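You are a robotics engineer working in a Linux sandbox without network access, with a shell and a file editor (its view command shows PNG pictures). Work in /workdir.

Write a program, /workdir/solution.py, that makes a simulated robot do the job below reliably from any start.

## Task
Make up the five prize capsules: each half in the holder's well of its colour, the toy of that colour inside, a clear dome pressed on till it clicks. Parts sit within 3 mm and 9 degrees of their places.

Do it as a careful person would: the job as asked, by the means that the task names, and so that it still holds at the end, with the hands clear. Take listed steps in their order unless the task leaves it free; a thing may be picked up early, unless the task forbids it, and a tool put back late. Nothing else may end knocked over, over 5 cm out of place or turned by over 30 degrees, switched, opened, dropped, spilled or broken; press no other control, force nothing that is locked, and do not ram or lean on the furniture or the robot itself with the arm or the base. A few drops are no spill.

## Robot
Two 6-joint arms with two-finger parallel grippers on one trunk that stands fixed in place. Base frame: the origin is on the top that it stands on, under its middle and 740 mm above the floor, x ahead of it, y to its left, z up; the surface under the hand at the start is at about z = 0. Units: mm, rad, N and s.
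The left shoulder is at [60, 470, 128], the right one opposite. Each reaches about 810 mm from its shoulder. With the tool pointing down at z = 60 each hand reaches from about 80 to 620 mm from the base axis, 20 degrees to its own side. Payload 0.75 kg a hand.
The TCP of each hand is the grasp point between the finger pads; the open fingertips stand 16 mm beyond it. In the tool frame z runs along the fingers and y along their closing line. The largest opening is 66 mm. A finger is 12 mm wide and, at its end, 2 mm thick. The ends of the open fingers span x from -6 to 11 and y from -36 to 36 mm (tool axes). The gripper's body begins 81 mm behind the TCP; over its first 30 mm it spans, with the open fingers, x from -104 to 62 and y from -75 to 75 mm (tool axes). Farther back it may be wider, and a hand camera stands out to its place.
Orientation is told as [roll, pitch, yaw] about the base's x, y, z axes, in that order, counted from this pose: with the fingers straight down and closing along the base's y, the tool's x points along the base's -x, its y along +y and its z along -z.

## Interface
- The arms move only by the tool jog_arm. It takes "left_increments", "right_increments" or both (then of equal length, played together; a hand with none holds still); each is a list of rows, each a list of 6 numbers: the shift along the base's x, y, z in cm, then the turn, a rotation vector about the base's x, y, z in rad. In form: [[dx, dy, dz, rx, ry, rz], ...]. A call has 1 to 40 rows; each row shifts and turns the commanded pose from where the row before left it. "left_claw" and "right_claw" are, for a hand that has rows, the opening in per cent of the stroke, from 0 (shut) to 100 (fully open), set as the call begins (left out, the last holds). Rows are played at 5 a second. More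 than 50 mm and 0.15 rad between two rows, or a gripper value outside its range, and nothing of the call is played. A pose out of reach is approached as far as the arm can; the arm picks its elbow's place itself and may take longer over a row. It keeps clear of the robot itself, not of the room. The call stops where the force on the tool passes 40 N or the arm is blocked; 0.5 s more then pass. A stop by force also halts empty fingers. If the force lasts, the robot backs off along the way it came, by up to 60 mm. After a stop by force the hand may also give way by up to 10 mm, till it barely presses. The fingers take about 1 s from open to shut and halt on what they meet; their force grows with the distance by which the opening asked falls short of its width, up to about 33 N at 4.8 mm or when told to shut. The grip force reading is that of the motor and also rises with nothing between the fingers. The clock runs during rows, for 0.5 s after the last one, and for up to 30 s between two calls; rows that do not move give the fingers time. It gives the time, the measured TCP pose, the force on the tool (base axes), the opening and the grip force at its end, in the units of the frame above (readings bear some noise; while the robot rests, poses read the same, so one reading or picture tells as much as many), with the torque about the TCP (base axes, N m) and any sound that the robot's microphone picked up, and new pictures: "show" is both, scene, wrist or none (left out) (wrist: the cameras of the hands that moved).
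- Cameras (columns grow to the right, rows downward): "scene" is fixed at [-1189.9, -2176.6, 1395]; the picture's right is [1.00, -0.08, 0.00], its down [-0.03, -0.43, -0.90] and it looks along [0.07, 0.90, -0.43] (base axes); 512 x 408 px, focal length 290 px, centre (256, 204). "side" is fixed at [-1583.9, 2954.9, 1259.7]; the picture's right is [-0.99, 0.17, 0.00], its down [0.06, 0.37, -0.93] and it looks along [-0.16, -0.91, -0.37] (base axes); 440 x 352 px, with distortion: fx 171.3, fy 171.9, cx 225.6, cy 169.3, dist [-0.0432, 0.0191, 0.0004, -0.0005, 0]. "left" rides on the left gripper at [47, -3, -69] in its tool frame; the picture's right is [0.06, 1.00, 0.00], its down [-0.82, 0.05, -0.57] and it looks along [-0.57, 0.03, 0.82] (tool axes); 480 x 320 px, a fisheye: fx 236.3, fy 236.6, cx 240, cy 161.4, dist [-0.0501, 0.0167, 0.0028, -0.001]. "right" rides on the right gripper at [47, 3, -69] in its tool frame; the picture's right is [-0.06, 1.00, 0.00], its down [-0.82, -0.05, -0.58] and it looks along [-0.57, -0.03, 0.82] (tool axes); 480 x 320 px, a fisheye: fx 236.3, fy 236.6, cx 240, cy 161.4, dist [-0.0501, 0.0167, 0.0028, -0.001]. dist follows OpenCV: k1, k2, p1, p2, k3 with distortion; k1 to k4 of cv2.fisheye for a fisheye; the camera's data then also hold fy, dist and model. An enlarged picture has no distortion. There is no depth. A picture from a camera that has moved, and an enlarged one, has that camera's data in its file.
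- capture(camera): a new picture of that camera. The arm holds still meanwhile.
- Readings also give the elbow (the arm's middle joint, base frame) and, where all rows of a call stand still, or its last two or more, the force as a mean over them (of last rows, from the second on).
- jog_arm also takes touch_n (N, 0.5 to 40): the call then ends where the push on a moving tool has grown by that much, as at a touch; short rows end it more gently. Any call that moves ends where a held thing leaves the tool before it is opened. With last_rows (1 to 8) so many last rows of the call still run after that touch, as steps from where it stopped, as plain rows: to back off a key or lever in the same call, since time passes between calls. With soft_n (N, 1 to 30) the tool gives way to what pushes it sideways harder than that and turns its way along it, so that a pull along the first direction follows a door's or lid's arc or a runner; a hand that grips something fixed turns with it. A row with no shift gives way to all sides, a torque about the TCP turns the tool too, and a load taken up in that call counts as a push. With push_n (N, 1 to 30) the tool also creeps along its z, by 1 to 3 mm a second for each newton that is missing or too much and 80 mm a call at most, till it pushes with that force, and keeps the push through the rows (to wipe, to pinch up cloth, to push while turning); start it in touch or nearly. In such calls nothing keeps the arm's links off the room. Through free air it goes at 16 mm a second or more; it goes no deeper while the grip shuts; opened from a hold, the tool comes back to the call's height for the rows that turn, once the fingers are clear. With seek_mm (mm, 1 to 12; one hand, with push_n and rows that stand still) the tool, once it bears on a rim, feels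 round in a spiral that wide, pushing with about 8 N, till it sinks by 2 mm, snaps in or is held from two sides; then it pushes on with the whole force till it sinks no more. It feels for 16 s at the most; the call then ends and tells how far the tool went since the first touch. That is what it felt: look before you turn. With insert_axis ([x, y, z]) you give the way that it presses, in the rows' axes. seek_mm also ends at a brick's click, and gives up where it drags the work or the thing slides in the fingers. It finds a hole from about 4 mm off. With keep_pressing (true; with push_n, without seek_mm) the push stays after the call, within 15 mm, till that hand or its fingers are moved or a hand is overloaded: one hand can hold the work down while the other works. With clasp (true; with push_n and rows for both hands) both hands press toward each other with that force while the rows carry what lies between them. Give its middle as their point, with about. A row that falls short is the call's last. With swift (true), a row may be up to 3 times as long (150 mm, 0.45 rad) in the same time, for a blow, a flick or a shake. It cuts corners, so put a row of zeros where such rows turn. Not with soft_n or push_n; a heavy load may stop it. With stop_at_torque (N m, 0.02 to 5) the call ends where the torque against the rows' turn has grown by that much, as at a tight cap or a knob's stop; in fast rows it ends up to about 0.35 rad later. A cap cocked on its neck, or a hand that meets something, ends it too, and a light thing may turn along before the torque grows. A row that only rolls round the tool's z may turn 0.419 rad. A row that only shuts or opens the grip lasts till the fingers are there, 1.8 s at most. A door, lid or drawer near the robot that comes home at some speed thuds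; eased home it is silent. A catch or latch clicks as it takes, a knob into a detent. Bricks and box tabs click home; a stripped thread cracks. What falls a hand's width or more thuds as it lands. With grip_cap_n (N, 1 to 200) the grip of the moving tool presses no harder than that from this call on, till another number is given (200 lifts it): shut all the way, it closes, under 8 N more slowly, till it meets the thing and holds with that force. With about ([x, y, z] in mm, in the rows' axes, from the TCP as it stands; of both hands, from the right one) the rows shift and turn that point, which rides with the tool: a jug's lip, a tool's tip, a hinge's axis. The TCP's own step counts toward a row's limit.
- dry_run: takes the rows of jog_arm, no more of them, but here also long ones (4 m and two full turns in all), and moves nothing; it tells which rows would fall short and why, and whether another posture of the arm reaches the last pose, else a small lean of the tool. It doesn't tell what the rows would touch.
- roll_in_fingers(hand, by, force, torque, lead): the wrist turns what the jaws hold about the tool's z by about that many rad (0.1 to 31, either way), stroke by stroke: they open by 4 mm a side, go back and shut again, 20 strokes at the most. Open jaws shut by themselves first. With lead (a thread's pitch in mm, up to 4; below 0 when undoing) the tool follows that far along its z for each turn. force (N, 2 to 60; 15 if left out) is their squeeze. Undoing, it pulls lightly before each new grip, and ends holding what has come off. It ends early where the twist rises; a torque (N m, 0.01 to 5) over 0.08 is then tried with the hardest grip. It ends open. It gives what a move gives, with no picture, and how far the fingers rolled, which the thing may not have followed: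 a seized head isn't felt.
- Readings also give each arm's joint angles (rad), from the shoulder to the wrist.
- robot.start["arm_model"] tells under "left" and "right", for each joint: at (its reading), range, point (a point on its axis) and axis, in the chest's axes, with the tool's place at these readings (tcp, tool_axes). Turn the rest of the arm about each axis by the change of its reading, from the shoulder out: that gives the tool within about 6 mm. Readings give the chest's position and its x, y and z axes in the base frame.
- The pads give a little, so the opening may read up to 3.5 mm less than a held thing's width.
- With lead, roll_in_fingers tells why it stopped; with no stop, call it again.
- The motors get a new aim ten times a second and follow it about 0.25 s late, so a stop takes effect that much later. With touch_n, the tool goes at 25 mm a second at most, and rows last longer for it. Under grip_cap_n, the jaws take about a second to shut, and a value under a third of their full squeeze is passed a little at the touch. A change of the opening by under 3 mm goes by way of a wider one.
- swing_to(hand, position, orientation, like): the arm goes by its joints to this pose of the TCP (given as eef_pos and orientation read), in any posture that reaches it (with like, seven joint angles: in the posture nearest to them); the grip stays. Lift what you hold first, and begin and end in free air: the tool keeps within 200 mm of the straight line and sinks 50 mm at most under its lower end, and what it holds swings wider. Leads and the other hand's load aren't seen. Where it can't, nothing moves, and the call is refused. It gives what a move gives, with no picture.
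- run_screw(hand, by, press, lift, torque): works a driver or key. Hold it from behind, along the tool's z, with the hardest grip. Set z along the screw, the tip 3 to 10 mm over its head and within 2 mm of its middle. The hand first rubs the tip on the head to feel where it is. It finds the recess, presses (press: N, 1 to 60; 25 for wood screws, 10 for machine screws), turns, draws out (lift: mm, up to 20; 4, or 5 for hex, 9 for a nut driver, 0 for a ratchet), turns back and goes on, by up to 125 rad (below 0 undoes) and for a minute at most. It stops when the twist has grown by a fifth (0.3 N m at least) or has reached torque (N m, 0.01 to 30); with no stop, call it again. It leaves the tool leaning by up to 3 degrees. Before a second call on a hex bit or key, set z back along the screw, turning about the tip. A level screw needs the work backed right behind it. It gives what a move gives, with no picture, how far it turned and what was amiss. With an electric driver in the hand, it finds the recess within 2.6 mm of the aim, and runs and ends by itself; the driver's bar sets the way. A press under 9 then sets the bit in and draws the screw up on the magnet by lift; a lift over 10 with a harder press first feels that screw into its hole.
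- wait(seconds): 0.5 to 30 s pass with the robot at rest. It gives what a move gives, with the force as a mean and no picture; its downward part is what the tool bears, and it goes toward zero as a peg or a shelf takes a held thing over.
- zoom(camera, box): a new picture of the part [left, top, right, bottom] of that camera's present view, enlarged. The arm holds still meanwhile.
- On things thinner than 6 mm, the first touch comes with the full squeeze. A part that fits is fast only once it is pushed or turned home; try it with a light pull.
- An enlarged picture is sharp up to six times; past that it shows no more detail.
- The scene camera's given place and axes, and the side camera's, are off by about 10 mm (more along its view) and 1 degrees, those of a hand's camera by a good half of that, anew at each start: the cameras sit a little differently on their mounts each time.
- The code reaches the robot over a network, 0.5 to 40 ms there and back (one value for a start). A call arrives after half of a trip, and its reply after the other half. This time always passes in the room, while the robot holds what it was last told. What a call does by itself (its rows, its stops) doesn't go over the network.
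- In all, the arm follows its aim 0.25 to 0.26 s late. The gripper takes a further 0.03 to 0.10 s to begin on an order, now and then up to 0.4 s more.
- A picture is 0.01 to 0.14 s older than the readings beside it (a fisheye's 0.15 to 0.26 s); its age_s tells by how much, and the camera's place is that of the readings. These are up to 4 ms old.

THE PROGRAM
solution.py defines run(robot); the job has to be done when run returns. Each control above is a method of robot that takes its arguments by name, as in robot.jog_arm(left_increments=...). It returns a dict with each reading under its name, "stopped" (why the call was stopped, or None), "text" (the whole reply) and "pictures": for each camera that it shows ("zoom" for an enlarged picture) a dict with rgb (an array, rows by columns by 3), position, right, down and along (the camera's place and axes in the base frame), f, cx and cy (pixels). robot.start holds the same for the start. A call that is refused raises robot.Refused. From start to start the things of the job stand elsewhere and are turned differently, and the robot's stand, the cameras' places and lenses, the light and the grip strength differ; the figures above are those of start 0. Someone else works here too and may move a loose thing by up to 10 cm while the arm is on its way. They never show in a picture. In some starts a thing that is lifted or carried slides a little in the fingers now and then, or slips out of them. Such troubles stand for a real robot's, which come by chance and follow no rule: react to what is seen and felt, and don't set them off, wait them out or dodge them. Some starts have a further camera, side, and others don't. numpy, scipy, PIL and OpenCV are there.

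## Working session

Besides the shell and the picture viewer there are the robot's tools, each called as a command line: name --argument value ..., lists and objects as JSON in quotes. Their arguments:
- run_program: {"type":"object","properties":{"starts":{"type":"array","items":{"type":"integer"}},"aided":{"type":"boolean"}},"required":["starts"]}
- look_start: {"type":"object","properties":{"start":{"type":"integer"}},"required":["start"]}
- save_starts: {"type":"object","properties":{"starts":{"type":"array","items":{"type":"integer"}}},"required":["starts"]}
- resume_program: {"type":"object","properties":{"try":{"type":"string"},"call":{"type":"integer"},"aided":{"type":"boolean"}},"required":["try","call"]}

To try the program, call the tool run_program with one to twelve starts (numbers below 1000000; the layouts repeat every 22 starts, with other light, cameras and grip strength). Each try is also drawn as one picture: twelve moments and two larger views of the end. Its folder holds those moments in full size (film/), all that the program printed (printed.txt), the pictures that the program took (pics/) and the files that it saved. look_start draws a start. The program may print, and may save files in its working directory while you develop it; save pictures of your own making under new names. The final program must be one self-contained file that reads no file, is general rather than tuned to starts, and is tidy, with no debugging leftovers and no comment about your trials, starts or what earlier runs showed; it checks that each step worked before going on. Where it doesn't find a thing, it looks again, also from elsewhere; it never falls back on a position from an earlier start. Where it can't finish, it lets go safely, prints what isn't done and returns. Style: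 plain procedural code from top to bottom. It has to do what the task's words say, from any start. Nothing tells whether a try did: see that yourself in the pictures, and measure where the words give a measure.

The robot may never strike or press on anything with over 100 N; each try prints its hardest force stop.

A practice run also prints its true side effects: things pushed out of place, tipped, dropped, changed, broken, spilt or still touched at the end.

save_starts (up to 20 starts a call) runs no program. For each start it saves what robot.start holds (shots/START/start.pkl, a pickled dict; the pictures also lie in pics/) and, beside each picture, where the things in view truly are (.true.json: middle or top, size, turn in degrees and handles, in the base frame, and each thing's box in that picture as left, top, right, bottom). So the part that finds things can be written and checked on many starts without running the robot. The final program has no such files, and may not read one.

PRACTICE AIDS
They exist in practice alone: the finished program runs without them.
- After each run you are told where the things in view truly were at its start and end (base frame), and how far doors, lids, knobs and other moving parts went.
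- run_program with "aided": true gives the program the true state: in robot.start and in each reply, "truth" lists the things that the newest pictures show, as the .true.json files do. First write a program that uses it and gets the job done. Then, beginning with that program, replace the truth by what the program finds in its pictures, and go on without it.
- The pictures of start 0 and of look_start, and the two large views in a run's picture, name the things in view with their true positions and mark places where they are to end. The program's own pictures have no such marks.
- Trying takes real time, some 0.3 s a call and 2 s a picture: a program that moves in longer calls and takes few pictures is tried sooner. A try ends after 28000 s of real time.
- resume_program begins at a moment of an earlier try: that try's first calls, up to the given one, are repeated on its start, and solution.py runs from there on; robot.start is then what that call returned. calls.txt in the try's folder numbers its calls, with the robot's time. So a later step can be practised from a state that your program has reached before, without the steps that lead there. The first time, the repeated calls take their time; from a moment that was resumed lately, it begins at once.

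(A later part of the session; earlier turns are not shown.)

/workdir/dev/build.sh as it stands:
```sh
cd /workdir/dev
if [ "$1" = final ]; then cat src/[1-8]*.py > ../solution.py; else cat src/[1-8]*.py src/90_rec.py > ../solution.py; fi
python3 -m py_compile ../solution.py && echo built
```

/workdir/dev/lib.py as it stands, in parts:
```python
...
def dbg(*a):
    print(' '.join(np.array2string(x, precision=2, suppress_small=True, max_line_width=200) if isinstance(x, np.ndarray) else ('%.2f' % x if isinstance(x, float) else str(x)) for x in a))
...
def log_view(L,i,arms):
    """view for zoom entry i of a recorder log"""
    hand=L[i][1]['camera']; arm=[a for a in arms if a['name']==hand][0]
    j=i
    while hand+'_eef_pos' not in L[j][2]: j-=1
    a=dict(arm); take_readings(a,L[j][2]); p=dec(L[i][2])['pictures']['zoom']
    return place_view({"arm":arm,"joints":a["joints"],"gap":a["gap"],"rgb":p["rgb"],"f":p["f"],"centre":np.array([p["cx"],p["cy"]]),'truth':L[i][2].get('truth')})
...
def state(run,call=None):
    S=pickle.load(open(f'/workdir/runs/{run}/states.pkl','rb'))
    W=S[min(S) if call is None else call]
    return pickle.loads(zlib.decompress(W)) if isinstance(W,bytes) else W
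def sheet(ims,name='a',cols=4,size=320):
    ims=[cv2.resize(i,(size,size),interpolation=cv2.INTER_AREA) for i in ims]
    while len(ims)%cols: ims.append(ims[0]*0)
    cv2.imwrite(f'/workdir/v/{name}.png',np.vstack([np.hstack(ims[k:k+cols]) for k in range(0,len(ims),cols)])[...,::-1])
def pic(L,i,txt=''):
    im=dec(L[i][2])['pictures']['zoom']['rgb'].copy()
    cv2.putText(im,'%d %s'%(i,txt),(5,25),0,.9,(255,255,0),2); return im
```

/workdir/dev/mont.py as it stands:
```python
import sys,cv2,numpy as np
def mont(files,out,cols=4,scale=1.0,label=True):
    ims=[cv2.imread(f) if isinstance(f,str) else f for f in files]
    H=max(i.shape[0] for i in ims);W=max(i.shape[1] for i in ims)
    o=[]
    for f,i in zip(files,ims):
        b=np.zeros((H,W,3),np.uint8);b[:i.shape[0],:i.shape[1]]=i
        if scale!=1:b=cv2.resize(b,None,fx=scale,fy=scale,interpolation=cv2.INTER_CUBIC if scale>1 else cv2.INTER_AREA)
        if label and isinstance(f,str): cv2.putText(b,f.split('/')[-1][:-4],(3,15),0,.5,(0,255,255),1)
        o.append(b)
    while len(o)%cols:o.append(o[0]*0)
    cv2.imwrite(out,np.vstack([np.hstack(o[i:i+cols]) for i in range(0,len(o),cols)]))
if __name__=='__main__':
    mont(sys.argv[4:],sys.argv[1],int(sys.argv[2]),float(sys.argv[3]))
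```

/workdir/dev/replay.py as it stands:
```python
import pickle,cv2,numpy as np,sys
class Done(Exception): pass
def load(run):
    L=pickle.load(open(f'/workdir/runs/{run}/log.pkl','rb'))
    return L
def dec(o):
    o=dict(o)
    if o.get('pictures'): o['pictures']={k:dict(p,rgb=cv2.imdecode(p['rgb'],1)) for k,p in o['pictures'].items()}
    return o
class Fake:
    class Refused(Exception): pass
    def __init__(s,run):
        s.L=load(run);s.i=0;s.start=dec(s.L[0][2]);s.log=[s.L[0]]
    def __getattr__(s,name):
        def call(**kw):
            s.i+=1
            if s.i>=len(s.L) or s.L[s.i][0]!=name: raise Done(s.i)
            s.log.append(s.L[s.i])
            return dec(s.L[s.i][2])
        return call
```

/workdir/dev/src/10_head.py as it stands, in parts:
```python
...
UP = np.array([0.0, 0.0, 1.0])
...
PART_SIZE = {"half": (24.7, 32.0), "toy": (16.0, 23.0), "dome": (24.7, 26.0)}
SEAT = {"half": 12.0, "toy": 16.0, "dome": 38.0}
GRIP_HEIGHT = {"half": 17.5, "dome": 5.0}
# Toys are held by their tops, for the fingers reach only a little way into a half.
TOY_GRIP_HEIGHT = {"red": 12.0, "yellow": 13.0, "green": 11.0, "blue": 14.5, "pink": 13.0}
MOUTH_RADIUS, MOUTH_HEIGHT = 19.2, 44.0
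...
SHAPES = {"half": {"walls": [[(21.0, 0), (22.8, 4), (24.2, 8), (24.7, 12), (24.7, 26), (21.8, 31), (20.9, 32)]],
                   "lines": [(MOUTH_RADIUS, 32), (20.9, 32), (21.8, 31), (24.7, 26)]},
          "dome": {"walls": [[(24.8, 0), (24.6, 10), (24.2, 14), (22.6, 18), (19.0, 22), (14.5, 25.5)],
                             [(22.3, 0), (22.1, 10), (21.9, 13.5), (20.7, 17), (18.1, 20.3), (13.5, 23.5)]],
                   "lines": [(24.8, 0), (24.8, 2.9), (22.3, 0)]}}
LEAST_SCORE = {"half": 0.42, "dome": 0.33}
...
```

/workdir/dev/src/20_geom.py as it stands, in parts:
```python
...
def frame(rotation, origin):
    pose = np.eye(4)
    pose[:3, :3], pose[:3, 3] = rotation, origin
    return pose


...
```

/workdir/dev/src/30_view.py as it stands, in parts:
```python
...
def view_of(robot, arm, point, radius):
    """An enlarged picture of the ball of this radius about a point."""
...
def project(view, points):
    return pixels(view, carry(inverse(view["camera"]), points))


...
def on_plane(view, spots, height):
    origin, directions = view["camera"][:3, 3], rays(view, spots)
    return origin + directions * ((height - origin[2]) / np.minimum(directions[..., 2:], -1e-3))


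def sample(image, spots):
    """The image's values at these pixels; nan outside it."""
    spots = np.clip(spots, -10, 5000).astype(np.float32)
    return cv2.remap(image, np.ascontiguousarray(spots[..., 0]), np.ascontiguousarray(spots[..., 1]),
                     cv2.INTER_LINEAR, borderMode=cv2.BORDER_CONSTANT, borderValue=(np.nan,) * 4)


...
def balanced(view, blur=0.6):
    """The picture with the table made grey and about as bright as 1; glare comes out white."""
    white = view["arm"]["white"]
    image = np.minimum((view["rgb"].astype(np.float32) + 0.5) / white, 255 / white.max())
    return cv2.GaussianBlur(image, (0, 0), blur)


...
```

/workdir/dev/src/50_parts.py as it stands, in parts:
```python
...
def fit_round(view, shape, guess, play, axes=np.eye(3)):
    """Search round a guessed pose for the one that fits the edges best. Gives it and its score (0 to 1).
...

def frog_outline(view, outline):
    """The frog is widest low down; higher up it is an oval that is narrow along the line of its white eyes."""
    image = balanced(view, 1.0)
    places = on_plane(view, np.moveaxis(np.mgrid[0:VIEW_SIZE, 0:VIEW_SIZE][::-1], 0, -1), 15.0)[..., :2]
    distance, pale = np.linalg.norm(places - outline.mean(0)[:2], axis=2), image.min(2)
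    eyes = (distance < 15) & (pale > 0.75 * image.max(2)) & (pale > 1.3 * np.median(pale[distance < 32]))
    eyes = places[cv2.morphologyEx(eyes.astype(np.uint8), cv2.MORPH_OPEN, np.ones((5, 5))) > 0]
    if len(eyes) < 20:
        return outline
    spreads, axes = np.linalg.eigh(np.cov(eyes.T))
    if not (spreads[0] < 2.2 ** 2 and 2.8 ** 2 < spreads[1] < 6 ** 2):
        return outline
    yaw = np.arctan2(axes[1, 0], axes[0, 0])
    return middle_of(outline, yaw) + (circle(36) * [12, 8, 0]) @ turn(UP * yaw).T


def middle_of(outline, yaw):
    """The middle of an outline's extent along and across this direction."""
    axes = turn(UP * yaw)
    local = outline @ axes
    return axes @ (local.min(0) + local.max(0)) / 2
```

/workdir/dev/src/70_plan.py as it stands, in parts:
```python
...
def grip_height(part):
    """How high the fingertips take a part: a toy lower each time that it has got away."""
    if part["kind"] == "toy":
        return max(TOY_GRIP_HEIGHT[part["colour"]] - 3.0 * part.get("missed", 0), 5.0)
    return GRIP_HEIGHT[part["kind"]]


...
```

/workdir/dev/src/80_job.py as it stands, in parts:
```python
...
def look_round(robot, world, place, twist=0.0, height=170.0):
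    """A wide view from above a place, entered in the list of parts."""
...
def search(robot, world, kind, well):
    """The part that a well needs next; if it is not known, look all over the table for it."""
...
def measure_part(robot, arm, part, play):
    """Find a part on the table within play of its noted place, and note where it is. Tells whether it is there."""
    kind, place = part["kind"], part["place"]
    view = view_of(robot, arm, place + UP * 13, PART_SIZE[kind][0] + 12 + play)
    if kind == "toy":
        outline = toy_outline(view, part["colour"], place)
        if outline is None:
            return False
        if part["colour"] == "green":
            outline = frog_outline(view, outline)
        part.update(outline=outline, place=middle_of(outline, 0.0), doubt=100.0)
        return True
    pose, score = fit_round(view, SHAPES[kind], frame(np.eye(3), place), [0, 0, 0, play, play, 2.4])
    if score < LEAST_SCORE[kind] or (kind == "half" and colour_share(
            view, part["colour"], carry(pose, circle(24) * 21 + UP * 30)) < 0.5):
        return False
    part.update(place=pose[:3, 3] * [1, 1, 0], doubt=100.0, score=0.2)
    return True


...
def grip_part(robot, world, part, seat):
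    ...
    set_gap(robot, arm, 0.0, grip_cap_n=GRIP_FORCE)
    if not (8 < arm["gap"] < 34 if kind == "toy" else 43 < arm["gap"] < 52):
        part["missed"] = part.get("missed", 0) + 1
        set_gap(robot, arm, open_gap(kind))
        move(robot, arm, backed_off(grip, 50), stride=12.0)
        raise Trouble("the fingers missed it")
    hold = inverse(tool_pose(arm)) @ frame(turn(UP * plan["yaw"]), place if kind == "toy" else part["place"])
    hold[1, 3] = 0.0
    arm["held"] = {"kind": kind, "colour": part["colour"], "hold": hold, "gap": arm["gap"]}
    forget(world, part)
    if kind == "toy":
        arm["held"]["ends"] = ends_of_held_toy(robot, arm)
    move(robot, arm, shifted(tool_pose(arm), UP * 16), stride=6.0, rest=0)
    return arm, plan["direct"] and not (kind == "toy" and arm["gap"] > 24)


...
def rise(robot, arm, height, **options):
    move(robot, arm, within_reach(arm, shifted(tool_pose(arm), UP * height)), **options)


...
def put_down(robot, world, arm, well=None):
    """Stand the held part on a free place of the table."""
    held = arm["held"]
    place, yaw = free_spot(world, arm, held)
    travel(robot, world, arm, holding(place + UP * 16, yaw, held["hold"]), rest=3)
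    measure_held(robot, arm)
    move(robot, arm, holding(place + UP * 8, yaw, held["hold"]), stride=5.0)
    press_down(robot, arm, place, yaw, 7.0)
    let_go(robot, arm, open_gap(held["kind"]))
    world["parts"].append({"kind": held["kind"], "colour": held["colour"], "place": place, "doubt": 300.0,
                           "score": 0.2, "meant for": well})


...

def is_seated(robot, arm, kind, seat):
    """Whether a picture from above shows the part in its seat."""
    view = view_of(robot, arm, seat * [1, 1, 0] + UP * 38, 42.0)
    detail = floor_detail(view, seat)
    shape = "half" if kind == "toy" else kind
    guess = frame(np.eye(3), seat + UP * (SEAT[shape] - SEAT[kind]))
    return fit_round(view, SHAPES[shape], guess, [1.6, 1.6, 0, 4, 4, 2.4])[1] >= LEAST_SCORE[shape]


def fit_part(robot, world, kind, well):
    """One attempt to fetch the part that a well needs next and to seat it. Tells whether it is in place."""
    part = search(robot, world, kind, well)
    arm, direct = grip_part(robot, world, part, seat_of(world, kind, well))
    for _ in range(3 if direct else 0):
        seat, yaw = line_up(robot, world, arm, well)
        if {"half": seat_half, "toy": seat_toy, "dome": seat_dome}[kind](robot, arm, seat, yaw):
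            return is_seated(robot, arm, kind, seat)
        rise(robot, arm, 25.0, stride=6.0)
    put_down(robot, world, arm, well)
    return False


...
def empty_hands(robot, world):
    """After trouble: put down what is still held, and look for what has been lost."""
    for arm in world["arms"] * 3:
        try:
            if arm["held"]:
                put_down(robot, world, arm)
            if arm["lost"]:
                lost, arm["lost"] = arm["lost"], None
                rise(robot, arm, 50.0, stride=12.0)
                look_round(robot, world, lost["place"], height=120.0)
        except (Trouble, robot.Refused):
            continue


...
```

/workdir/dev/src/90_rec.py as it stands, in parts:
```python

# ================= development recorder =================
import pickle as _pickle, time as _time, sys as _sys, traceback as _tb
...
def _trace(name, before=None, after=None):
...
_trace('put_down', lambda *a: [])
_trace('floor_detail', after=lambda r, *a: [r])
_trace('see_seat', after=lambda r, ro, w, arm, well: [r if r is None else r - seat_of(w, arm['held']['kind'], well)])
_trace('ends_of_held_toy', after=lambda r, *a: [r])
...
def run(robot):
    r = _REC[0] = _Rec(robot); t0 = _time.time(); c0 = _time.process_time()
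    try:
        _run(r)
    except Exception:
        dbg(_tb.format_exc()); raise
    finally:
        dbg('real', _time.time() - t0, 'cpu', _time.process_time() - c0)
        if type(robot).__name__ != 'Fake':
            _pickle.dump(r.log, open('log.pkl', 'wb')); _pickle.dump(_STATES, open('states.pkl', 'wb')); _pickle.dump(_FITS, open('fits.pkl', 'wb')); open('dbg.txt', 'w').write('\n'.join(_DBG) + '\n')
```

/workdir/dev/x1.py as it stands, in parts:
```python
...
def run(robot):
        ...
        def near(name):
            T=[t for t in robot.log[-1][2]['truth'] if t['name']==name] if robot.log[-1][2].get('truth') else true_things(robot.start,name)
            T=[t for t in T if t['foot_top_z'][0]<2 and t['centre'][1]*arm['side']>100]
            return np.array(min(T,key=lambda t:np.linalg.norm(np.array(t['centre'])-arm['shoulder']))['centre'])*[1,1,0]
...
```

View /workdir/v/a.png

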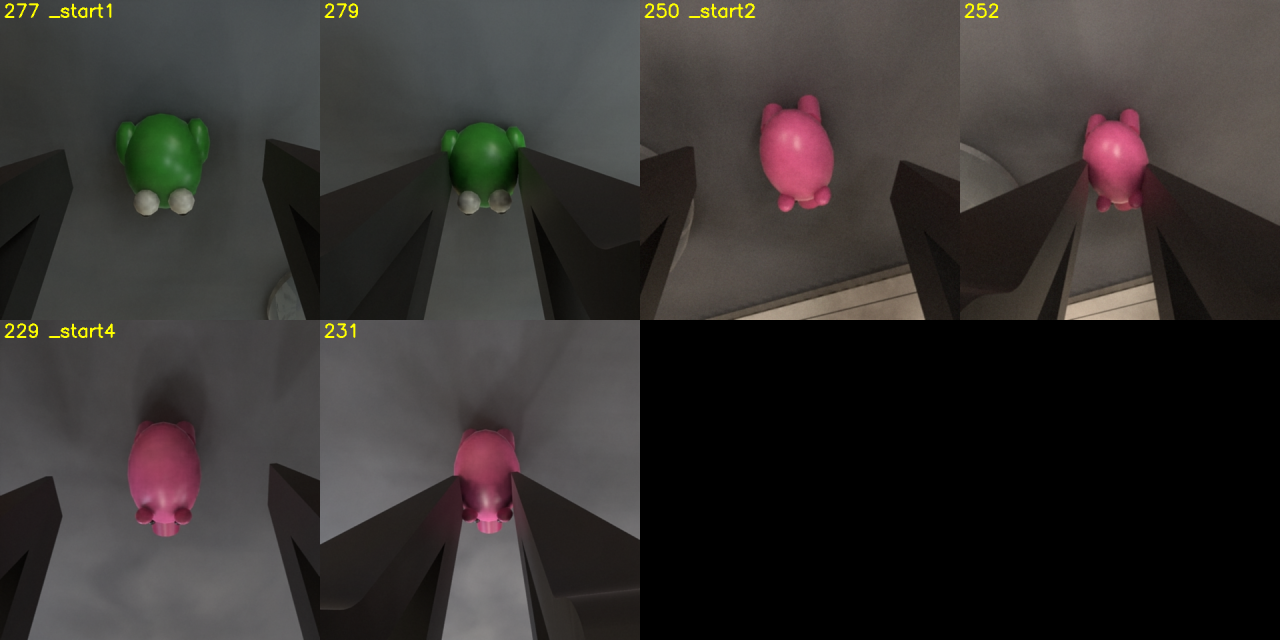

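```bash
cd /workdir/dev; cat > t23.py <<'E'
exec(open('lib.py').read())
import re
for run in sys.argv[1:]:
    L=load(run); T=open(f'../runs/{run}/dbg.txt').read().split('=========')
    for blk in T[1:]:
        if not blk.startswith(' toy'): continue
        m=re.search(r'\[(\d+)\] is_seated',blk)
        if not m: continue
        i=int(m.group(1)); col=blk.split()[1]
        g=re.findall(r'gap=([\d.]+)',blk)[-1]; hz=re.findall(r'hold=P\[(.*?)\]',blk)[-1]
        pd=re.findall(r'press_down -> \S+ P\[(.*?)\]tilt\S+ \[(.*?)\]',blk)[-1]; st=re.findall(r'settle -> \[(.*?)\]',blk)[-1]
        seat=eval(re.search(r'is_seated -> \w+ (\[.*?\])',blk).group(1))
        name={'red':'car','yellow':'duck','green':'frog','blue':'die','pink':'pig'}[col]
        tr=L[i][2]['truth']; t=[t for t in tr if name in t['name']]
        if not t: print(run,col,'not in view'); continue
        t=t[0]; h=min([h for h in tr if 'half' in h['name']],key=lambda h:np.hypot(*np.subtract(h['centre'],t['centre'])[:2]))
        print(run,name,'gap',g,'drop %.1f'%(eval(pd[1])[2]-eval(st)[2]-seat[2]),'off',np.subtract(t['centre'],h['centre'])[:2],'tilt',t['tilt'],'foot',t['foot_top_z'],re.findall(r'floor_detail -> (\S+)',blk))
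E
python3 t23.py 014_start22 015_start1 015_start3; grep -h -A1 "floor_detail" ../runs/015_start[1-4]/dbg.txt | grep floor | awk '{print $4}' | tr '\n' ' '
```

```text
014_start22 car gap 15.20 drop 8.5 off [ 0. -1.] tilt 0 foot [16.0, 34.0] ['0.40']
014_start22 duck gap 13.70 drop 6.1 off [ 2. -1.] tilt 0 foot [16.0, 39.0] ['0.47']
014_start22 frog gap 21.10 drop 18.0 off [1. 1.] tilt 0 foot [16.0, 34.0] ['0.48']
014_start22 die gap 18.10 drop 7.7 off [0. 0.] tilt 0 foot [16.0, 35.0] ['0.32']
014_start22 pig gap 14.40 drop 5.1 off [-1.  1.] tilt 0 foot [16.0, 37.0] ['0.43']
015_start1 car gap 13.70 drop 6.0 off [0. 0.] tilt 0 foot [16.0, 34.0] ['0.43']
015_start1 duck gap 13.70 drop 3.6 off [-2. -2.] tilt 0 foot [16.0, 39.0] ['0.46']
015_start3 car gap 13.10 drop 6.2 off [ 0. -1.] tilt 0 foot [16.0, 34.0] ['0.45']
015_start3 duck gap 11.50 drop 2.8 off [-1. -1.] tilt 0 foot [16.0, 39.0] ['0.43']
015_start3 frog gap 22.10 drop 20.7 off [ 1. -2.] tilt 0 foot [16.0, 34.0] ['0.44']
015_start3 die gap 18.40 drop 8.5 off [-1.  1.] tilt 0 foot [16.0, 35.0] ['0.34']
015_start3 pig gap 14.60 drop 7.7 off [ 1. -2.] tilt 0 foot [16.0, 37.0] ['0.46']
0.37 0.38 0.28 0.26 0.24 0.43 0.46 0.33 0.28 0.31 0.35 0.34 0.28 0.30 0.28 0.26 0.30 0.45 0.43 0.44 0.34 0.46 0.35 0.33 0.31 0.26 0.36 0.27 0.26 0.29 0.38 0.26 
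```

```bash
cd /workdir/dev; cat > t24.py <<'E'
exec(open('lib.py').read())
import re
ims=[]
for run in ('015_start3','015_start1'):
    L=load(run); T=open(f'../runs/{run}/dbg.txt').read().split('=========')
    for blk in T[1:]:
        m=re.search(r'\[(\d+)\] is_seated',blk)
        if m: ims.append(pic(L,int(m.group(1)),' '.join(blk.split()[:2])))
sheet(ims[:20],cols=5,size=300)
E
python3 t24.py
```

```text
(no output)
```

View /workdir/v/a.png

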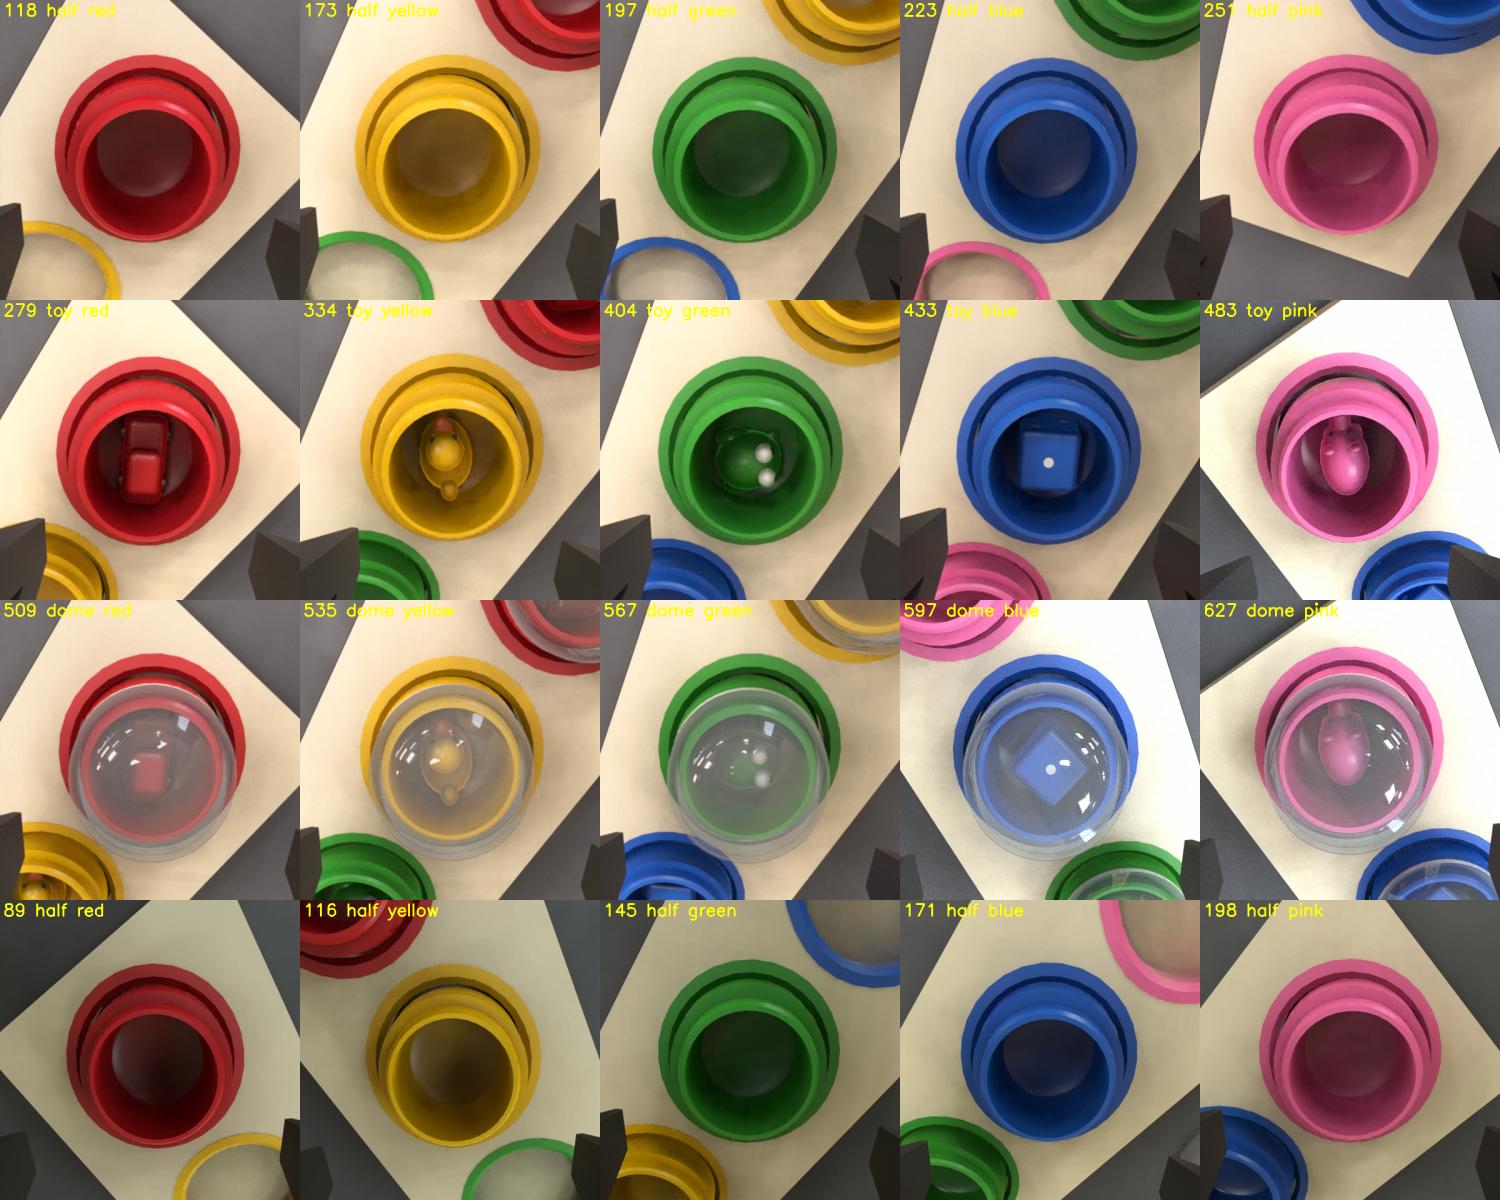

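```bash
cd /workdir/dev; cat > t25.py <<'E'
exec(open('lib.py').read())
import re
def floor_detail(view, foot):
    """How much there is to see on the floor of the half that stands at foot: little if it is empty."""
    cells = np.moveaxis(np.mgrid[-12:12.1:0.4, -12:12.1:0.4, 0:1], 0, -1)[:, :, 0]
    spots = project(view, foot + cells + UP * 8)
    rim = on_plane(view, spots, foot[2] + PART_SIZE["half"][1]) - foot
    seen = (np.linalg.norm(cells, axis=2) < 10.5) & (np.linalg.norm(rim[..., :2], axis=2) < MOUTH_RADIUS - 4)
    image = np.log(np.nan_to_num(sample(balanced(view, 1.5), spots)).max(2) + 0.1)
    return float(np.percentile(np.abs(cv2.GaussianBlur(image, (0, 0), 1.2) - cv2.GaussianBlur(image, (0, 0), 2.8))[seen], 90)),seen.sum()
for run in sys.argv[1:]:
    L=load(run); T=open(f'../runs/{run}/dbg.txt').read().split('========='); arms=state(run)['arms']; out={'half':[],'toy':[]}
    for blk in T[1:]:
        m=re.search(r'\[(\d+)\] fit_round -> \S+ P(\[.*?\]).*\n\[\d+\] is_seated',blk)
        if m and blk.split()[0]!='dome':
            v=log_view(L,int(m.group(1)),arms); d,n=floor_detail(v,np.array(eval(m.group(2))))
            out[blk.split()[0]].append('%s %.3f (%d)'%(blk.split()[1],d,n))
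    print(run,out)
E
python3 t25.py 014_start22 015_start1 015_start2 015_start3 015_start4
```

```text
014_start22 {'half': [], 'toy': ['red 0.086 (2067)', 'yellow 0.072 (2071)', 'green 0.091 (2121)', 'blue 0.076 (2027)', 'pink 0.073 (2088)']}
015_start1 {'half': ['red 0.011 (2177)', 'yellow 0.009 (2170)', 'green 0.010 (2149)', 'blue 0.010 (1935)', 'pink 0.007 (2144)'], 'toy': ['red 0.100 (2177)', 'yellow 0.088 (2168)']}
015_start2 {'half': ['pink 0.010 (1398)', 'blue 0.011 (2066)', 'green 0.011 (2137)', 'yellow 0.008 (2155)', 'red 0.008 (2114)'], 'toy': []}
015_start3 {'half': ['red 0.009 (2111)', 'yellow 0.008 (2126)', 'green 0.011 (2116)', 'blue 0.009 (2150)', 'pink 0.008 (1757)'], 'toy': ['red 0.086 (2169)', 'yellow 0.070 (2065)', 'green 0.108 (2158)', 'blue 0.080 (2162)', 'pink 0.089 (2015)']}
015_start4 {'half': ['pink 0.008 (1595)', 'blue 0.009 (2134)', 'green 0.008 (2177)', 'yellow 0.007 (1350)', 'red 0.009 (2170)'], 'toy': []}
```

```bash
cd /workdir/dev; python3 - <<'E'
s=open('src/50_parts.py').read()
a=s.index('def frog_outline('); b=s.index('def middle_of(')
s=s[:a]+'''def holds_toy(view, foot):
    """Whether edges show on the floor of the half that stands at foot; an empty one is smooth."""
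    cells = np.moveaxis(np.mgrid[-12:12.1:0.4, -12:12.1:0.4, 0:1], 0, -1)[:, :, 0]
    spots = project(view, foot + cells + UP * 8)
    through = on_plane(view, spots, foot[2] + PART_SIZE["half"][1]) - foot
    seen = (np.linalg.norm(cells, axis=2) < 10.5) & (np.linalg.norm(through[..., :2], axis=2) < MOUTH_RADIUS - 4)
    image = np.log(np.nan_to_num(sample(balanced(view, 1.5), spots)).max(2) + 0.1)
    detail = np.abs(cv2.GaussianBlur(image, (0, 0), 1.2) - cv2.GaussianBlur(image, (0, 0), 2.8))
    return seen.any() and np.percentile(detail[seen], 90) > 0.028


'''+s[b:]
open('src/50_parts.py','w').write(s)
s=open('src/10_head.py').read()
s=s.replace('''# Toys are held by their tops, for the fingers reach only a little way into a half.
TOY_GRIP_HEIGHT = {"red": 12.0, "yellow": 13.0, "green": 11.0, "blue": 14.5, "pink": 13.0}''','''# Toys are held as high as their flanks are steep, for the fingers reach only a little way into a half.
TOY_GRIP_HEIGHT = {"red": 10.5, "yellow": 11.5, "green": 5.5, "blue": 13.0, "pink": 10.0}''')
open('src/10_head.py','w').write(s)
s=open('src/70_plan.py').read()
s=s.replace('''3.0 * part.get("missed", 0), 5.0)''','''2.5 * part.get("missed", 0), 4.5)''')
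open('src/70_plan.py','w').write(s)
s=open('src/80_job.py').read()
s=s.replace('''        if part["colour"] == "green":
            outline = frog_outline(view, outline)
''','')
a=s.index('def floor_detail('); b=s.index('def fit_part(')
s=s[:a]+'''def is_seated(robot, arm, kind, seat):
    """Whether a picture from above shows the part in its seat."""
    view = view_of(robot, arm, seat * [1, 1, 0] + UP * 38, 42.0)
    shape = "half" if kind == "toy" else kind
    guess = frame(np.eye(3), seat + UP * (SEAT[shape] - SEAT[kind]))
    pose, score = fit_round(view, SHAPES[shape], guess, [1.6, 1.6, 0, 4, 4, 2.4])
    return score >= LEAST_SCORE[shape] and (kind != "toy" or holds_toy(view, pose[:3, 3]))


'''+s[b:]
s=s.replace('''"hold": hold, "gap": arm["gap"]}''','''"hold": hold, "gap": arm["gap"], "missed": part.get("missed", 0)}''')
s=s.replace('''                rise(robot, arm, 50.0, stride=12.0)
                look_round(robot, world, lost["place"], height=120.0)''','''                world["parts"].append({"kind": lost["kind"], "colour": lost["colour"], "place": lost["place"] * [1, 1, 0],
                                       "doubt": np.inf, "score": 0.08, "missed": lost["missed"] + 1})
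                rise(robot, arm, 50.0, stride=12.0)
                look_round(robot, world, lost["place"], height=120.0)''')
s=s.replace('''"score": 0.2, "meant for": well})''','''"score": 0.2, "meant for": well, "missed": held["missed"]})''')
open('src/80_job.py','w').write(s)
s=open('src/90_rec.py').read()
s=s.replace("_trace('floor_detail', after=lambda r, *a: [r])\n","")
s=s.replace('''        dbg(_tb.format_exc()); raise''','''        dbg(_tb.format_exc()); print('CRASH', _tb.format_exc()[-300:])''')
open('src/90_rec.py','w').write(s)
E
sh build.sh
```

```text
built
```

run_program --starts '[5,6,7,8,9,10,11,12]' --aided true

```text
start 5: the program ran to its end; ended at 974 s after 771 calls; force stops 1, the hardest at 41 N; side effects: none; picture: runs/016_start5/film.png
truly, at the start (base frame, mm): capsule holder middle [341.0, -13.0, 14.0], turned 93.0 degrees; capsule half middle [141.0, -199.0, 16.0], turned 131.0 degrees; toy car middle [454.0, -171.0, 9.0], turned -84.0 degrees; capsule half middle [313.0, -291.0, 16.0], turned -46.0 degrees; toy duck middle [520.0, 95.0, 11.0], turned -173.0 degrees; capsule half middle [484.0, 274.0, 16.0], turned -114.0 degrees; toy frog middle [554.0, -12.0, 9.0], turned -105.0 degrees; capsule half middle [448.0, 62.0, 16.0], turned -64.0 degrees; toy die middle [251.0, 233.0, 10.0], turned -14.0 degrees; capsule half middle [279.0, 416.0, 16.0], turned 172.0 degrees; toy pig middle [506.0, -243.0, 10.0], turned -29.0 degrees; capsule dome middle [216.0, 53.0, 13.0], turned -94.0 degrees; capsule dome middle [423.0, -350.0, 13.0], turned -67.0 degrees; capsule dome middle [431.0, -234.0, 13.0], turned 97.0 degrees; capsule dome middle [408.0, 384.0, 13.0], turned -7.0 degrees; capsule dome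 middle [179.0, 170.0, 13.0], turned 133.0 degrees
truly, at the end (base frame, mm): capsule holder middle [341.0, -13.0, 14.0], turned 93.0 degrees; capsule half middle [348.0, -145.0, 28.0], turned 107.0 degrees; toy car middle [348.0, -144.0, 25.0], turned 47.0 degrees; capsule half middle [344.0, -79.0, 28.0], turned -27.0 degrees; toy duck middle [342.0, -79.0, 27.0], turned 57.0 degrees; capsule half middle [339.0, -13.0, 28.0], turned -147.0 degrees; toy frog middle [336.0, -14.0, 25.0], turned -27.0 degrees; capsule half middle [338.0, 53.0, 28.0], turned -81.0 degrees; toy die middle [339.0, 52.0, 26.0], turned 33.0 degrees; capsule half middle [332.0, 119.0, 28.0], turned 133.0 degrees; toy pig middle [332.0, 120.0, 26.0], turned -64.0 degrees; capsule dome middle [339.0, -13.0, 51.0], turned -109.0 degrees; capsule dome middle [348.0, -145.0, 51.0], turned -37.0 degrees; capsule dome middle [344.0, -79.0, 51.0], turned 118.0 degrees; capsule dome middle [332.0, 119.0, 51.0], turned -45.0 degrees; capsule dome middle [338.0, 53.0, 51.0], turned 142.0 degrees
green toy it slipped out of the fingers
green toy it slipped out of the fingers
green toy it slipped out of the fingers
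blue toy it could not be lined up with its well
blue toy it has been moved
blue toy it could not be lined up with its well
[3, 3, 3, 3, 3]

start 6: the program ran to its end; ended at 796 s after 607 calls; force stops 0; side effects: none; picture: runs/016_start6/film.png
truly, at the start (base frame, mm): capsule holder middle [255.0, 47.0, 14.0], turned -93.0 degrees; capsule half middle [368.0, -128.0, 16.0], turned -148.0 degrees; toy car middle [488.0, -59.0, 9.0], turned -23.0 degrees; capsule half middle [143.0, 62.0, 16.0], turned -128.0 degrees; toy duck middle [426.0, -61.0, 11.0], turned -111.0 degrees; capsule half middle [302.0, 278.0, 16.0], turned 173.0 degrees; toy frog middle [296.0, -394.0, 9.0], turned 12.0 degrees; capsule half middle [364.0, 40.0, 16.0], turned 12.0 degrees; toy die middle [465.0, 111.0, 10.0], turned 27.0 degrees; capsule half middle [384.0, 327.0, 16.0], turned 53.0 degrees; toy pig middle [397.0, 237.0, 10.0], turned -11.0 degrees; capsule dome middle [439.0, -250.0, 13.0], turned -28.0 degrees; capsule dome middle [249.0, -188.0, 13.0], turned 113.0 degrees; capsule dome middle [486.0, 301.0, 13.0], turned 102.0 degrees; capsule dome middle [503.0, 202.0, 13.0], turned 166.0 degrees; leaflet middle [662.0, 103.0, 133.0], turned -89.0 degrees
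truly, at the end (base frame, mm): capsule holder middle [255.0, 47.0, 14.0], turned -93.0 degrees; capsule half middle [261.0, 180.0, 28.0], turned -83.0 degrees; toy car middle [261.0, 180.0, 25.0], turned 128.0 degrees; capsule half middle [258.0, 113.0, 28.0], turned -104.0 degrees; toy duck middle [257.0, 116.0, 27.0], turned -65.0 degrees; capsule half middle [256.0, 48.0, 28.0], turned 147.0 degrees; capsule half middle [251.0, -19.0, 28.0], turned 22.0 degrees; toy die middle [251.0, -20.0, 26.0], turned 23.0 degrees; capsule half middle [248.0, -84.0, 28.0], turned 3.0 degrees; toy pig middle [247.0, -84.0, 26.0], turned -98.0 degrees; capsule dome middle [248.0, -84.0, 51.0], turned 7.0 degrees; capsule dome middle [251.0, -19.0, 51.0], turned 124.0 degrees; capsule dome middle [256.0, 48.0, 51.0], turned -136.0 degrees; capsule dome middle [261.0, 180.0, 51.0], turned 92.0 degrees; capsule dome middle [258.0, 113.0, 51.0], turned 160.0 degrees
[3, 3, 3, 3, 3]

start 7: the program ran to its end; ended at 94 s after 57 calls; force stops 0; side effects: none; picture: runs/016_start7/film.png
truly, at the start (base frame, mm): capsule holder middle [363.0, -47.0, 14.0], turned 1.0 degrees; capsule half middle [114.0, -157.0, 16.0], turned -60.0 degrees; toy car middle [282.0, 351.0, 9.0], turned 157.0 degrees; capsule half middle [270.0, -257.0, 16.0], turned 101.0 degrees; toy duck middle [379.0, 157.0, 11.0], turned -32.0 degrees; capsule half middle [401.0, 433.0, 16.0], turned 52.0 degrees; toy frog middle [426.0, -349.0, 9.0], turned -118.0 degrees; capsule half middle [485.0, 99.0, 16.0], turned 136.0 degrees; toy die middle [312.0, 74.0, 10.0], turned 65.0 degrees; toy pig middle [394.0, -187.0, 10.0], turned 91.0 degrees; capsule dome middle [238.0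, 73.0, 13.0], turned -123.0 degrees; capsule dome middle [135.0, -39.0, 13.0], turned 21.0 degrees; capsule dome middle [101.0, -293.0, 13.0], turned -102.0 degrees; capsule dome middle [273.0, 229.0, 13.0], turned -100.0 degrees; capsule dome middle [376.0, 96.0, 13.0], turned -96.0 degrees; leaflet middle [655.0, -5.0, 133.0], turned -88.0 degrees
truly, at the end (base frame, mm): capsule holder middle [363.0, -47.0, 14.0], turned 1.0 degrees; capsule half middle [114.0, -157.0, 16.0], turned -60.0 degrees; toy car middle [282.0, 351.0, 9.0], turned 157.0 degrees; capsule half middle [270.0, -257.0, 16.0], turned 101.0 degrees; toy duck middle [379.0, 157.0, 11.0], turned -32.0 degrees; capsule half middle [401.0, 433.0, 16.0], turned 52.0 degrees; toy frog middle [426.0, -349.0, 9.0], turned -118.0 degrees; capsule half middle [485.0, 99.0, 16.0], turned 136.0 degrees; toy die middle [312.0, 74.0, 10.0], turned 65.0 degrees; toy pig middle [394.0, -187.0, 10.0], turned 91.0 degrees; capsule dome middle [238.0, 73.0, 13.0], turned -123.0 degrees; capsule dome middle [135.0, -39.0, 13.0], turned 21.0 degrees; capsule dome middle [101.0, -293.0, 13.0], turned -102.0 degrees; capsule dome middle [273.0, 229.0, 13.0], turned -100.0 degrees; capsule dome middle [376.0, 96.0, 13.0], turned -96.0 degrees
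CRASH olution.py", line 1524, in g
    try: r = f(*a, **k)
             ~^^^^^^^^^
  File "solution.py", line 1440, in set_up
    order = find_order(robot, arms, views)
  File "solution.py", line 647, in find_order
    raise Trouble("the holder was not found")
<run_path>.Trouble: the holder was not found

start 8: the program ran to its end; ended at 825 s after 625 calls; force stops 0; side effects: none; picture: runs/016_start8/film.png
truly, at the start (base frame, mm): capsule holder middle [264.0, 91.0, 14.0], turned -94.0 degrees; capsule half middle [110.0, -32.0, 16.0], turned -146.0 degrees; toy car middle [331.0, -171.0, 9.0], turned -93.0 degrees; capsule half middle [411.0, -120.0, 16.0], turned -125.0 degrees; toy duck middle [108.0, 78.0, 11.0], turned 81.0 degrees; capsule half middle [423.0, 246.0, 16.0], turned -83.0 degrees; toy frog middle [517.0, 202.0, 9.0], turned -102.0 degrees; capsule half middle [392.0, 80.0, 16.0], turned -105.0 degrees; toy die middle [367.0, 414.0, 10.0], turned -53.0 degrees; capsule half middle [182.0, 310.0, 16.0], turned -8.0 degrees; toy pig middle [461.0, 0.0, 10.0], turned -106.0 degrees; capsule dome middle [192.0, -285.0, 13.0], turned 31.0 degrees; capsule dome middle [333.0, -320.0, 13.0], turned -148.0 degrees; capsule dome middle [502.0, -142.0, 13.0], turned 48.0 degrees; capsule dome middle [205.0, 390.0, 13.0], turned 134.0 degrees; capsule dome middle [433.0, 319.0, 13.0], turned -11.0 degrees
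truly, at the end (base frame, mm): capsule holder middle [263.0, 91.0, 14.0], turned -94.0 degrees; capsule half middle [272.0, 223.0, 28.0], turned -53.0 degrees; toy car middle [273.0, 222.0, 25.0], turned 125.0 degrees; capsule half middle [267.0, 157.0, 28.0], turned -56.0 degrees; toy duck middle [268.0, 160.0, 27.0], turned -45.0 degrees; capsule half middle [264.0, 91.0, 28.0], turned -114.0 degrees; toy frog middle [266.0, 90.0, 25.0], turned -38.0 degrees; capsule half middle [258.0, 24.0, 28.0], turned -119.0 degrees; toy die middle [259.0, 25.0, 26.0], turned -163.0 degrees; capsule half middle [254.0, -42.0, 28.0], turned -24.0 degrees; toy pig middle [254.0, -41.0, 26.0], turned -110.0 degrees; capsule dome middle [258.0, 24.0, 51.0], turned 45.0 degrees; capsule dome middle [254.0, -42.0, 51.0], turned -111.0 degrees; capsule dome middle [264.0, 91.0, 51.0], turned 59.0 degrees; capsule dome middle [272.0, 223.0, 51.0], turned 101.0 degrees; capsule dome middle [267.0, 157.0, 51.0], turned -45.0 degrees
pink toy it is not between the fingers
green toy it slipped out of the fingers
red toy it slipped out of the fingers
[3, 3, 3, 3, 3]

start 9: the program ran to its end; ended at 748 s after 569 calls; force stops 0; side effects: none; picture: runs/016_start9/film.png
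truly, at the start (base frame, mm): capsule holder middle [280.0, -67.0, 14.0], turned -90.0 degrees; capsule half middle [108.0, -80.0, 16.0], turned -33.0 degrees; toy car middle [340.0, -333.0, 9.0], turned -87.0 degrees; capsule half middle [452.0, -413.0, 16.0], turned 20.0 degrees; toy duck middle [301.0, -280.0, 11.0], turned 108.0 degrees; capsule half middle [409.0, 203.0, 16.0], turned 119.0 degrees; toy frog middle [394.0, -88.0, 9.0], turned 172.0 degrees; capsule half middle [382.0, -4.0, 16.0], turned 30.0 degrees; toy die middle [271.0, 181.0, 10.0], turned 18.0 degrees; capsule half middle [135.0, 63.0, 16.0], turned -133.0 degrees; capsule dome middle [464.0, -148.0, 13.0], turned -107.0 degrees; capsule dome middle [605.0, -256.0, 13.0], turned -161.0 degrees; capsule dome middle [440.0, -223.0, 13.0], turned -85.0 degrees; capsule dome middle [368.0, 342.0, 13.0], turned -110.0 degrees; capsule dome middle [492.0, 212.0, 13.0], turned -176.0 degrees; leaflet middle [645.0, 37.0, 133.0], turned -90.0 degrees
truly, at the end (base frame, mm): capsule holder middle [280.0, -67.0, 14.0], turned -90.0 degrees; capsule half middle [279.0, 66.0, 28.0], turned -8.0 degrees; toy car middle [279.0, 65.0, 25.0], turned -62.0 degrees; capsule half middle [280.0, -1.0, 28.0], turned 80.0 degrees; toy duck middle [278.0, -2.0, 27.0], turned 72.0 degrees; capsule half middle [279.0, -67.0, 28.0], turned 88.0 degrees; toy frog middle [280.0, -65.0, 25.0], turned -124.0 degrees; capsule half middle [280.0, -132.0, 28.0], turned 33.0 degrees; toy die middle [280.0, -131.0, 26.0], turned 22.0 degrees; capsule half middle [282.0, -199.0, 28.0], turned 138.0 degrees; capsule dome middle [279.0, -67.0, 51.0], turned -95.0 degrees; capsule dome middle [605.0, -256.0, 13.0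], turned -161.0 degrees; capsule dome middle [280.0, -132.0, 51.0], turned -61.0 degrees; capsule dome middle [279.0, 66.0, 51.0], turned -140.0 degrees; capsule dome middle [280.0, -1.0, 51.0], turned -176.0 degrees
green toy it slipped out of the fingers
pink toy it is not where it was seen
pink toy it is not where it was seen
pink toy it is not where it was seen
pink toy it is not where it was seen
pink toy it is not where it was seen
pink toy it is not where it was seen
pink toy it is not where it was seen
[3, 3, 3, 3, 1]

start 10: the program ran to its end; ended at 749 s after 589 calls; force stops 0; side effects: none; picture: runs/016_start10/film.png
truly, at the start (base frame, mm): capsule holder middle [133.0, -15.0, 14.0], turned 94.0 degrees; capsule half middle [355.0, -348.0, 16.0], turned 83.0 degrees; toy car middle [76.0, 248.0, 9.0], turned -126.0 degrees; capsule half middle [74.0, -281.0, 16.0], turned -96.0 degrees; toy duck middle [375.0, -285.0, 11.0], turned -137.0 degrees; capsule half middle [385.0, 259.0, 16.0], turned -17.0 degrees; toy frog middle [261.0, -104.0, 9.0], turned 172.0 degrees; capsule half middle [254.0, 216.0, 16.0], turned 41.0 degrees; toy die middle [249.0, 360.0, 10.0], turned 93.0 degrees; capsule half middle [436.0, 181.0, 16.0], turned -81.0 degrees; toy pig middle [349.0, 194.0, 10.0], turned 170.0 degrees; capsule dome middle [288.0, -18.0, 13.0], turned -108.0 degrees; capsule dome middle [483.0, -57.0, 13.0], turned -75.0 degrees; capsule dome middle [383.0, -83.0, 13.0], turned -167.0 degrees; capsule dome middle [338.0, 370.0, 13.0], turned -14.0 degrees; capsule dome middle [362.0, 91.0, 13.0], turned 146.0 degrees
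truly, at the end (base frame, mm): capsule holder middle [133.0, -15.0, 14.0], turned 94.0 degrees; capsule half middle [141.0, -147.0, 28.0], turned 136.0 degrees; toy car middle [140.0, -146.0, 25.0], turned -103.0 degrees; capsule half middle [137.0, -82.0, 28.0], turned -98.0 degrees; toy duck middle [135.0, -82.0, 27.0], turned -91.0 degrees; capsule half middle [132.0, -16.0, 28.0], turned -75.0 degrees; toy frog middle [130.0, -17.0, 25.0], turned -110.0 degrees; capsule half middle [128.0, 50.0, 28.0], turned 22.0 degrees; toy die middle [129.0, 50.0, 26.0], turned 19.0 degrees; capsule half middle [123.0, 117.0, 28.0], turned -124.0 degrees; toy pig middle [349.0, 194.0, 10.0], turned 170.0 degrees; capsule dome middle [132.0, -16.0, 51.0], turned -90.0 degrees; capsule dome middle [137.0, -82.0, 51.0], turned -41.0 degrees; capsule dome middle [141.0, -147.0, 51.0], turned -141.0 degrees; capsule dome middle [338.0, 370.0, 13.0], turned -14.0 degrees; capsule dome middle [128.0, 50.0, 51.0], turned 128.0 degrees
pink toy the fingers missed it
pink toy the fingers missed it
pink toy the fingers missed it
pink toy the fingers missed it
pink toy the fingers missed it
pink toy the fingers missed it
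pink toy the fingers missed it
red toy the fingers missed it
[1, 3, 3, 3, 3]

start 11: the program ran to its end; ended at 1071 s after 819 calls; force stops 0; side effects: none; picture: runs/016_start11/film.png
truly, at the start (base frame, mm): capsule holder middle [163.0, 64.0, 14.0], turned -77.0 degrees; capsule half middle [166.0, -203.0, 16.0], turned -166.0 degrees; toy car middle [363.0, 28.0, 9.0], turned -110.0 degrees; capsule half middle [400.0, -129.0, 16.0], turned 28.0 degrees; toy duck middle [348.0, -30.0, 11.0], turned 19.0 degrees; capsule half middle [326.0, 314.0, 16.0], turned -115.0 degrees; toy frog middle [448.0, 25.0, 9.0], turned -78.0 degrees; capsule half middle [289.0, 410.0, 16.0], turned -170.0 degrees; toy die middle [520.0, -38.0, 10.0], turned 147.0 degrees; capsule half middle [186.0, 296.0, 16.0], turned -48.0 degrees; toy pig middle [427.0, -193.0, 10.0], turned -154.0 degrees; capsule dome middle [522.0, 31.0, 13.0], turned 62.0 degrees; capsule dome middle [582.0, -277.0, 13.0], turned 69.0 degrees; capsule dome middle [482.0, -274.0, 13.0], turned 90.0 degrees; capsule dome middle [448.0, 357.0, 13.0], turned -45.0 degrees; capsule dome middle [491.0, 191.0, 13.0], turned -93.0 degrees
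truly, at the end (base frame, mm): capsule holder middle [163.0, 64.0, 14.0], turned -77.0 degrees; toy car middle [134.0, 193.0, 25.0], turned -76.0 degrees; capsule half middle [149.0, 129.0, 28.0], turned 70.0 degrees; toy duck middle [149.0, 129.0, 27.0], turned -59.0 degrees; capsule half middle [162.0, 63.0, 28.0], turned -169.0 degrees; toy frog middle [161.0, 65.0, 25.0], turned -95.0 degrees; capsule half middle [177.0, -1.0, 28.0], turned 128.0 degrees; capsule half middle [253.0, 37.0, 24.0], turned 52.0 degrees; toy pig middle [249.0, 41.0, 13.0], turned 174.0 degrees; capsule dome middle [89.0, -126.0, 13.0], turned 142.0 degrees; capsule dome middle [313.0, -3.0, 13.0], turned 122.0 degrees; capsule dome middle [133.0, 193.0, 51.0], turned -105.0 degrees; capsule dome middle [149.0, 129.0, 51.0], turned -136.0 degrees
red half it has been moved
blue toy it is not between the fingers
blue toy it is not where it was seen
blue toy it is not between the fingers
blue toy it is not where it was seen
blue toy it is not between the fingers
blue toy it is not where it was seen
blue toy it is not between the fingers
pink dome it could not be lined up with its well
pink dome it could not be lined up with its well
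pink dome it could not be lined up with its well
pink dome it could not be lined up with its well
pink dome it could not be lined up with its well
pink dome it could not be lined up with its well
pink dome it could not be lined up with its well
[3, 3, 3, 1, 2]

start 12: the program ran to its end; ended at 893 s after 696 calls; force stops 0; side effects: none; picture: runs/016_start12/film.png
truly, at the start (base frame, mm): capsule holder middle [205.0, 73.0, 14.0], turned -95.0 degrees; capsule half middle [291.0, -285.0, 16.0], turned 18.0 degrees; toy car middle [307.0, 298.0, 9.0], turned -39.0 degrees; toy duck middle [269.0, -155.0, 11.0], turned -12.0 degrees; toy frog middle [382.0, -269.0, 9.0], turned 14.0 degrees; capsule half middle [340.0, 142.0, 16.0], turned -99.0 degrees; toy die middle [310.0, 218.0, 10.0], turned 179.0 degrees; capsule half middle [407.0, 266.0, 16.0], turned 138.0 degrees; toy pig middle [349.0, -32.0, 10.0], turned -59.0 degrees; capsule dome middle [353.0, -175.0, 13.0], turned 7.0 degrees; capsule dome middle [438.0, 98.0, 13.0], turned 33.0 degrees; capsule dome middle [137.0, 318.0, 13.0], turned 79.0 degrees; capsule dome middle [341.0, 409.0, 13.0], turned 64.0 degrees; leaflet middle [612.0, 51.0, 133.0], turned -90.0 degrees
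truly, at the end (base frame, mm): capsule holder middle [205.0, 73.0, 14.0], turned -95.0 degrees; toy car middle [217.0, 205.0, 25.0], turned -60.0 degrees; toy duck middle [211.0, 140.0, 27.0], turned -57.0 degrees; toy frog middle [386.0, -290.0, 9.0], turned 27.0 degrees; capsule half middle [199.0, 7.0, 28.0], turned -74.0 degrees; toy die middle [198.0, 7.0, 26.0], turned -167.0 degrees; capsule half middle [193.0, -59.0, 28.0], turned 93.0 degrees; toy pig middle [194.0, -55.0, 26.0], turned -110.0 degrees; capsule dome middle [199.0, 7.0, 51.0], turned 137.0 degrees; capsule dome middle [193.0, -59.0, 51.0], turned 34.0 degrees; capsule dome middle [438.0, 98.0, 13.0], turned 33.0 degrees; capsule dome middle [211.0, 139.0, 51.0], turned 77.0 degrees; capsule dome middle [217.0, 205.0, 51.0], turned 17.0 degrees
green toy it slipped out of the fingers
green toy it slipped out of the fingers
green toy it is not between the fingers
green toy it slipped out of the fingers
green toy it slipped out of the fingers
green toy it slipped out of the fingers
green toy it slipped out of the fingers
[3, 3, 1, 3, 3]
```

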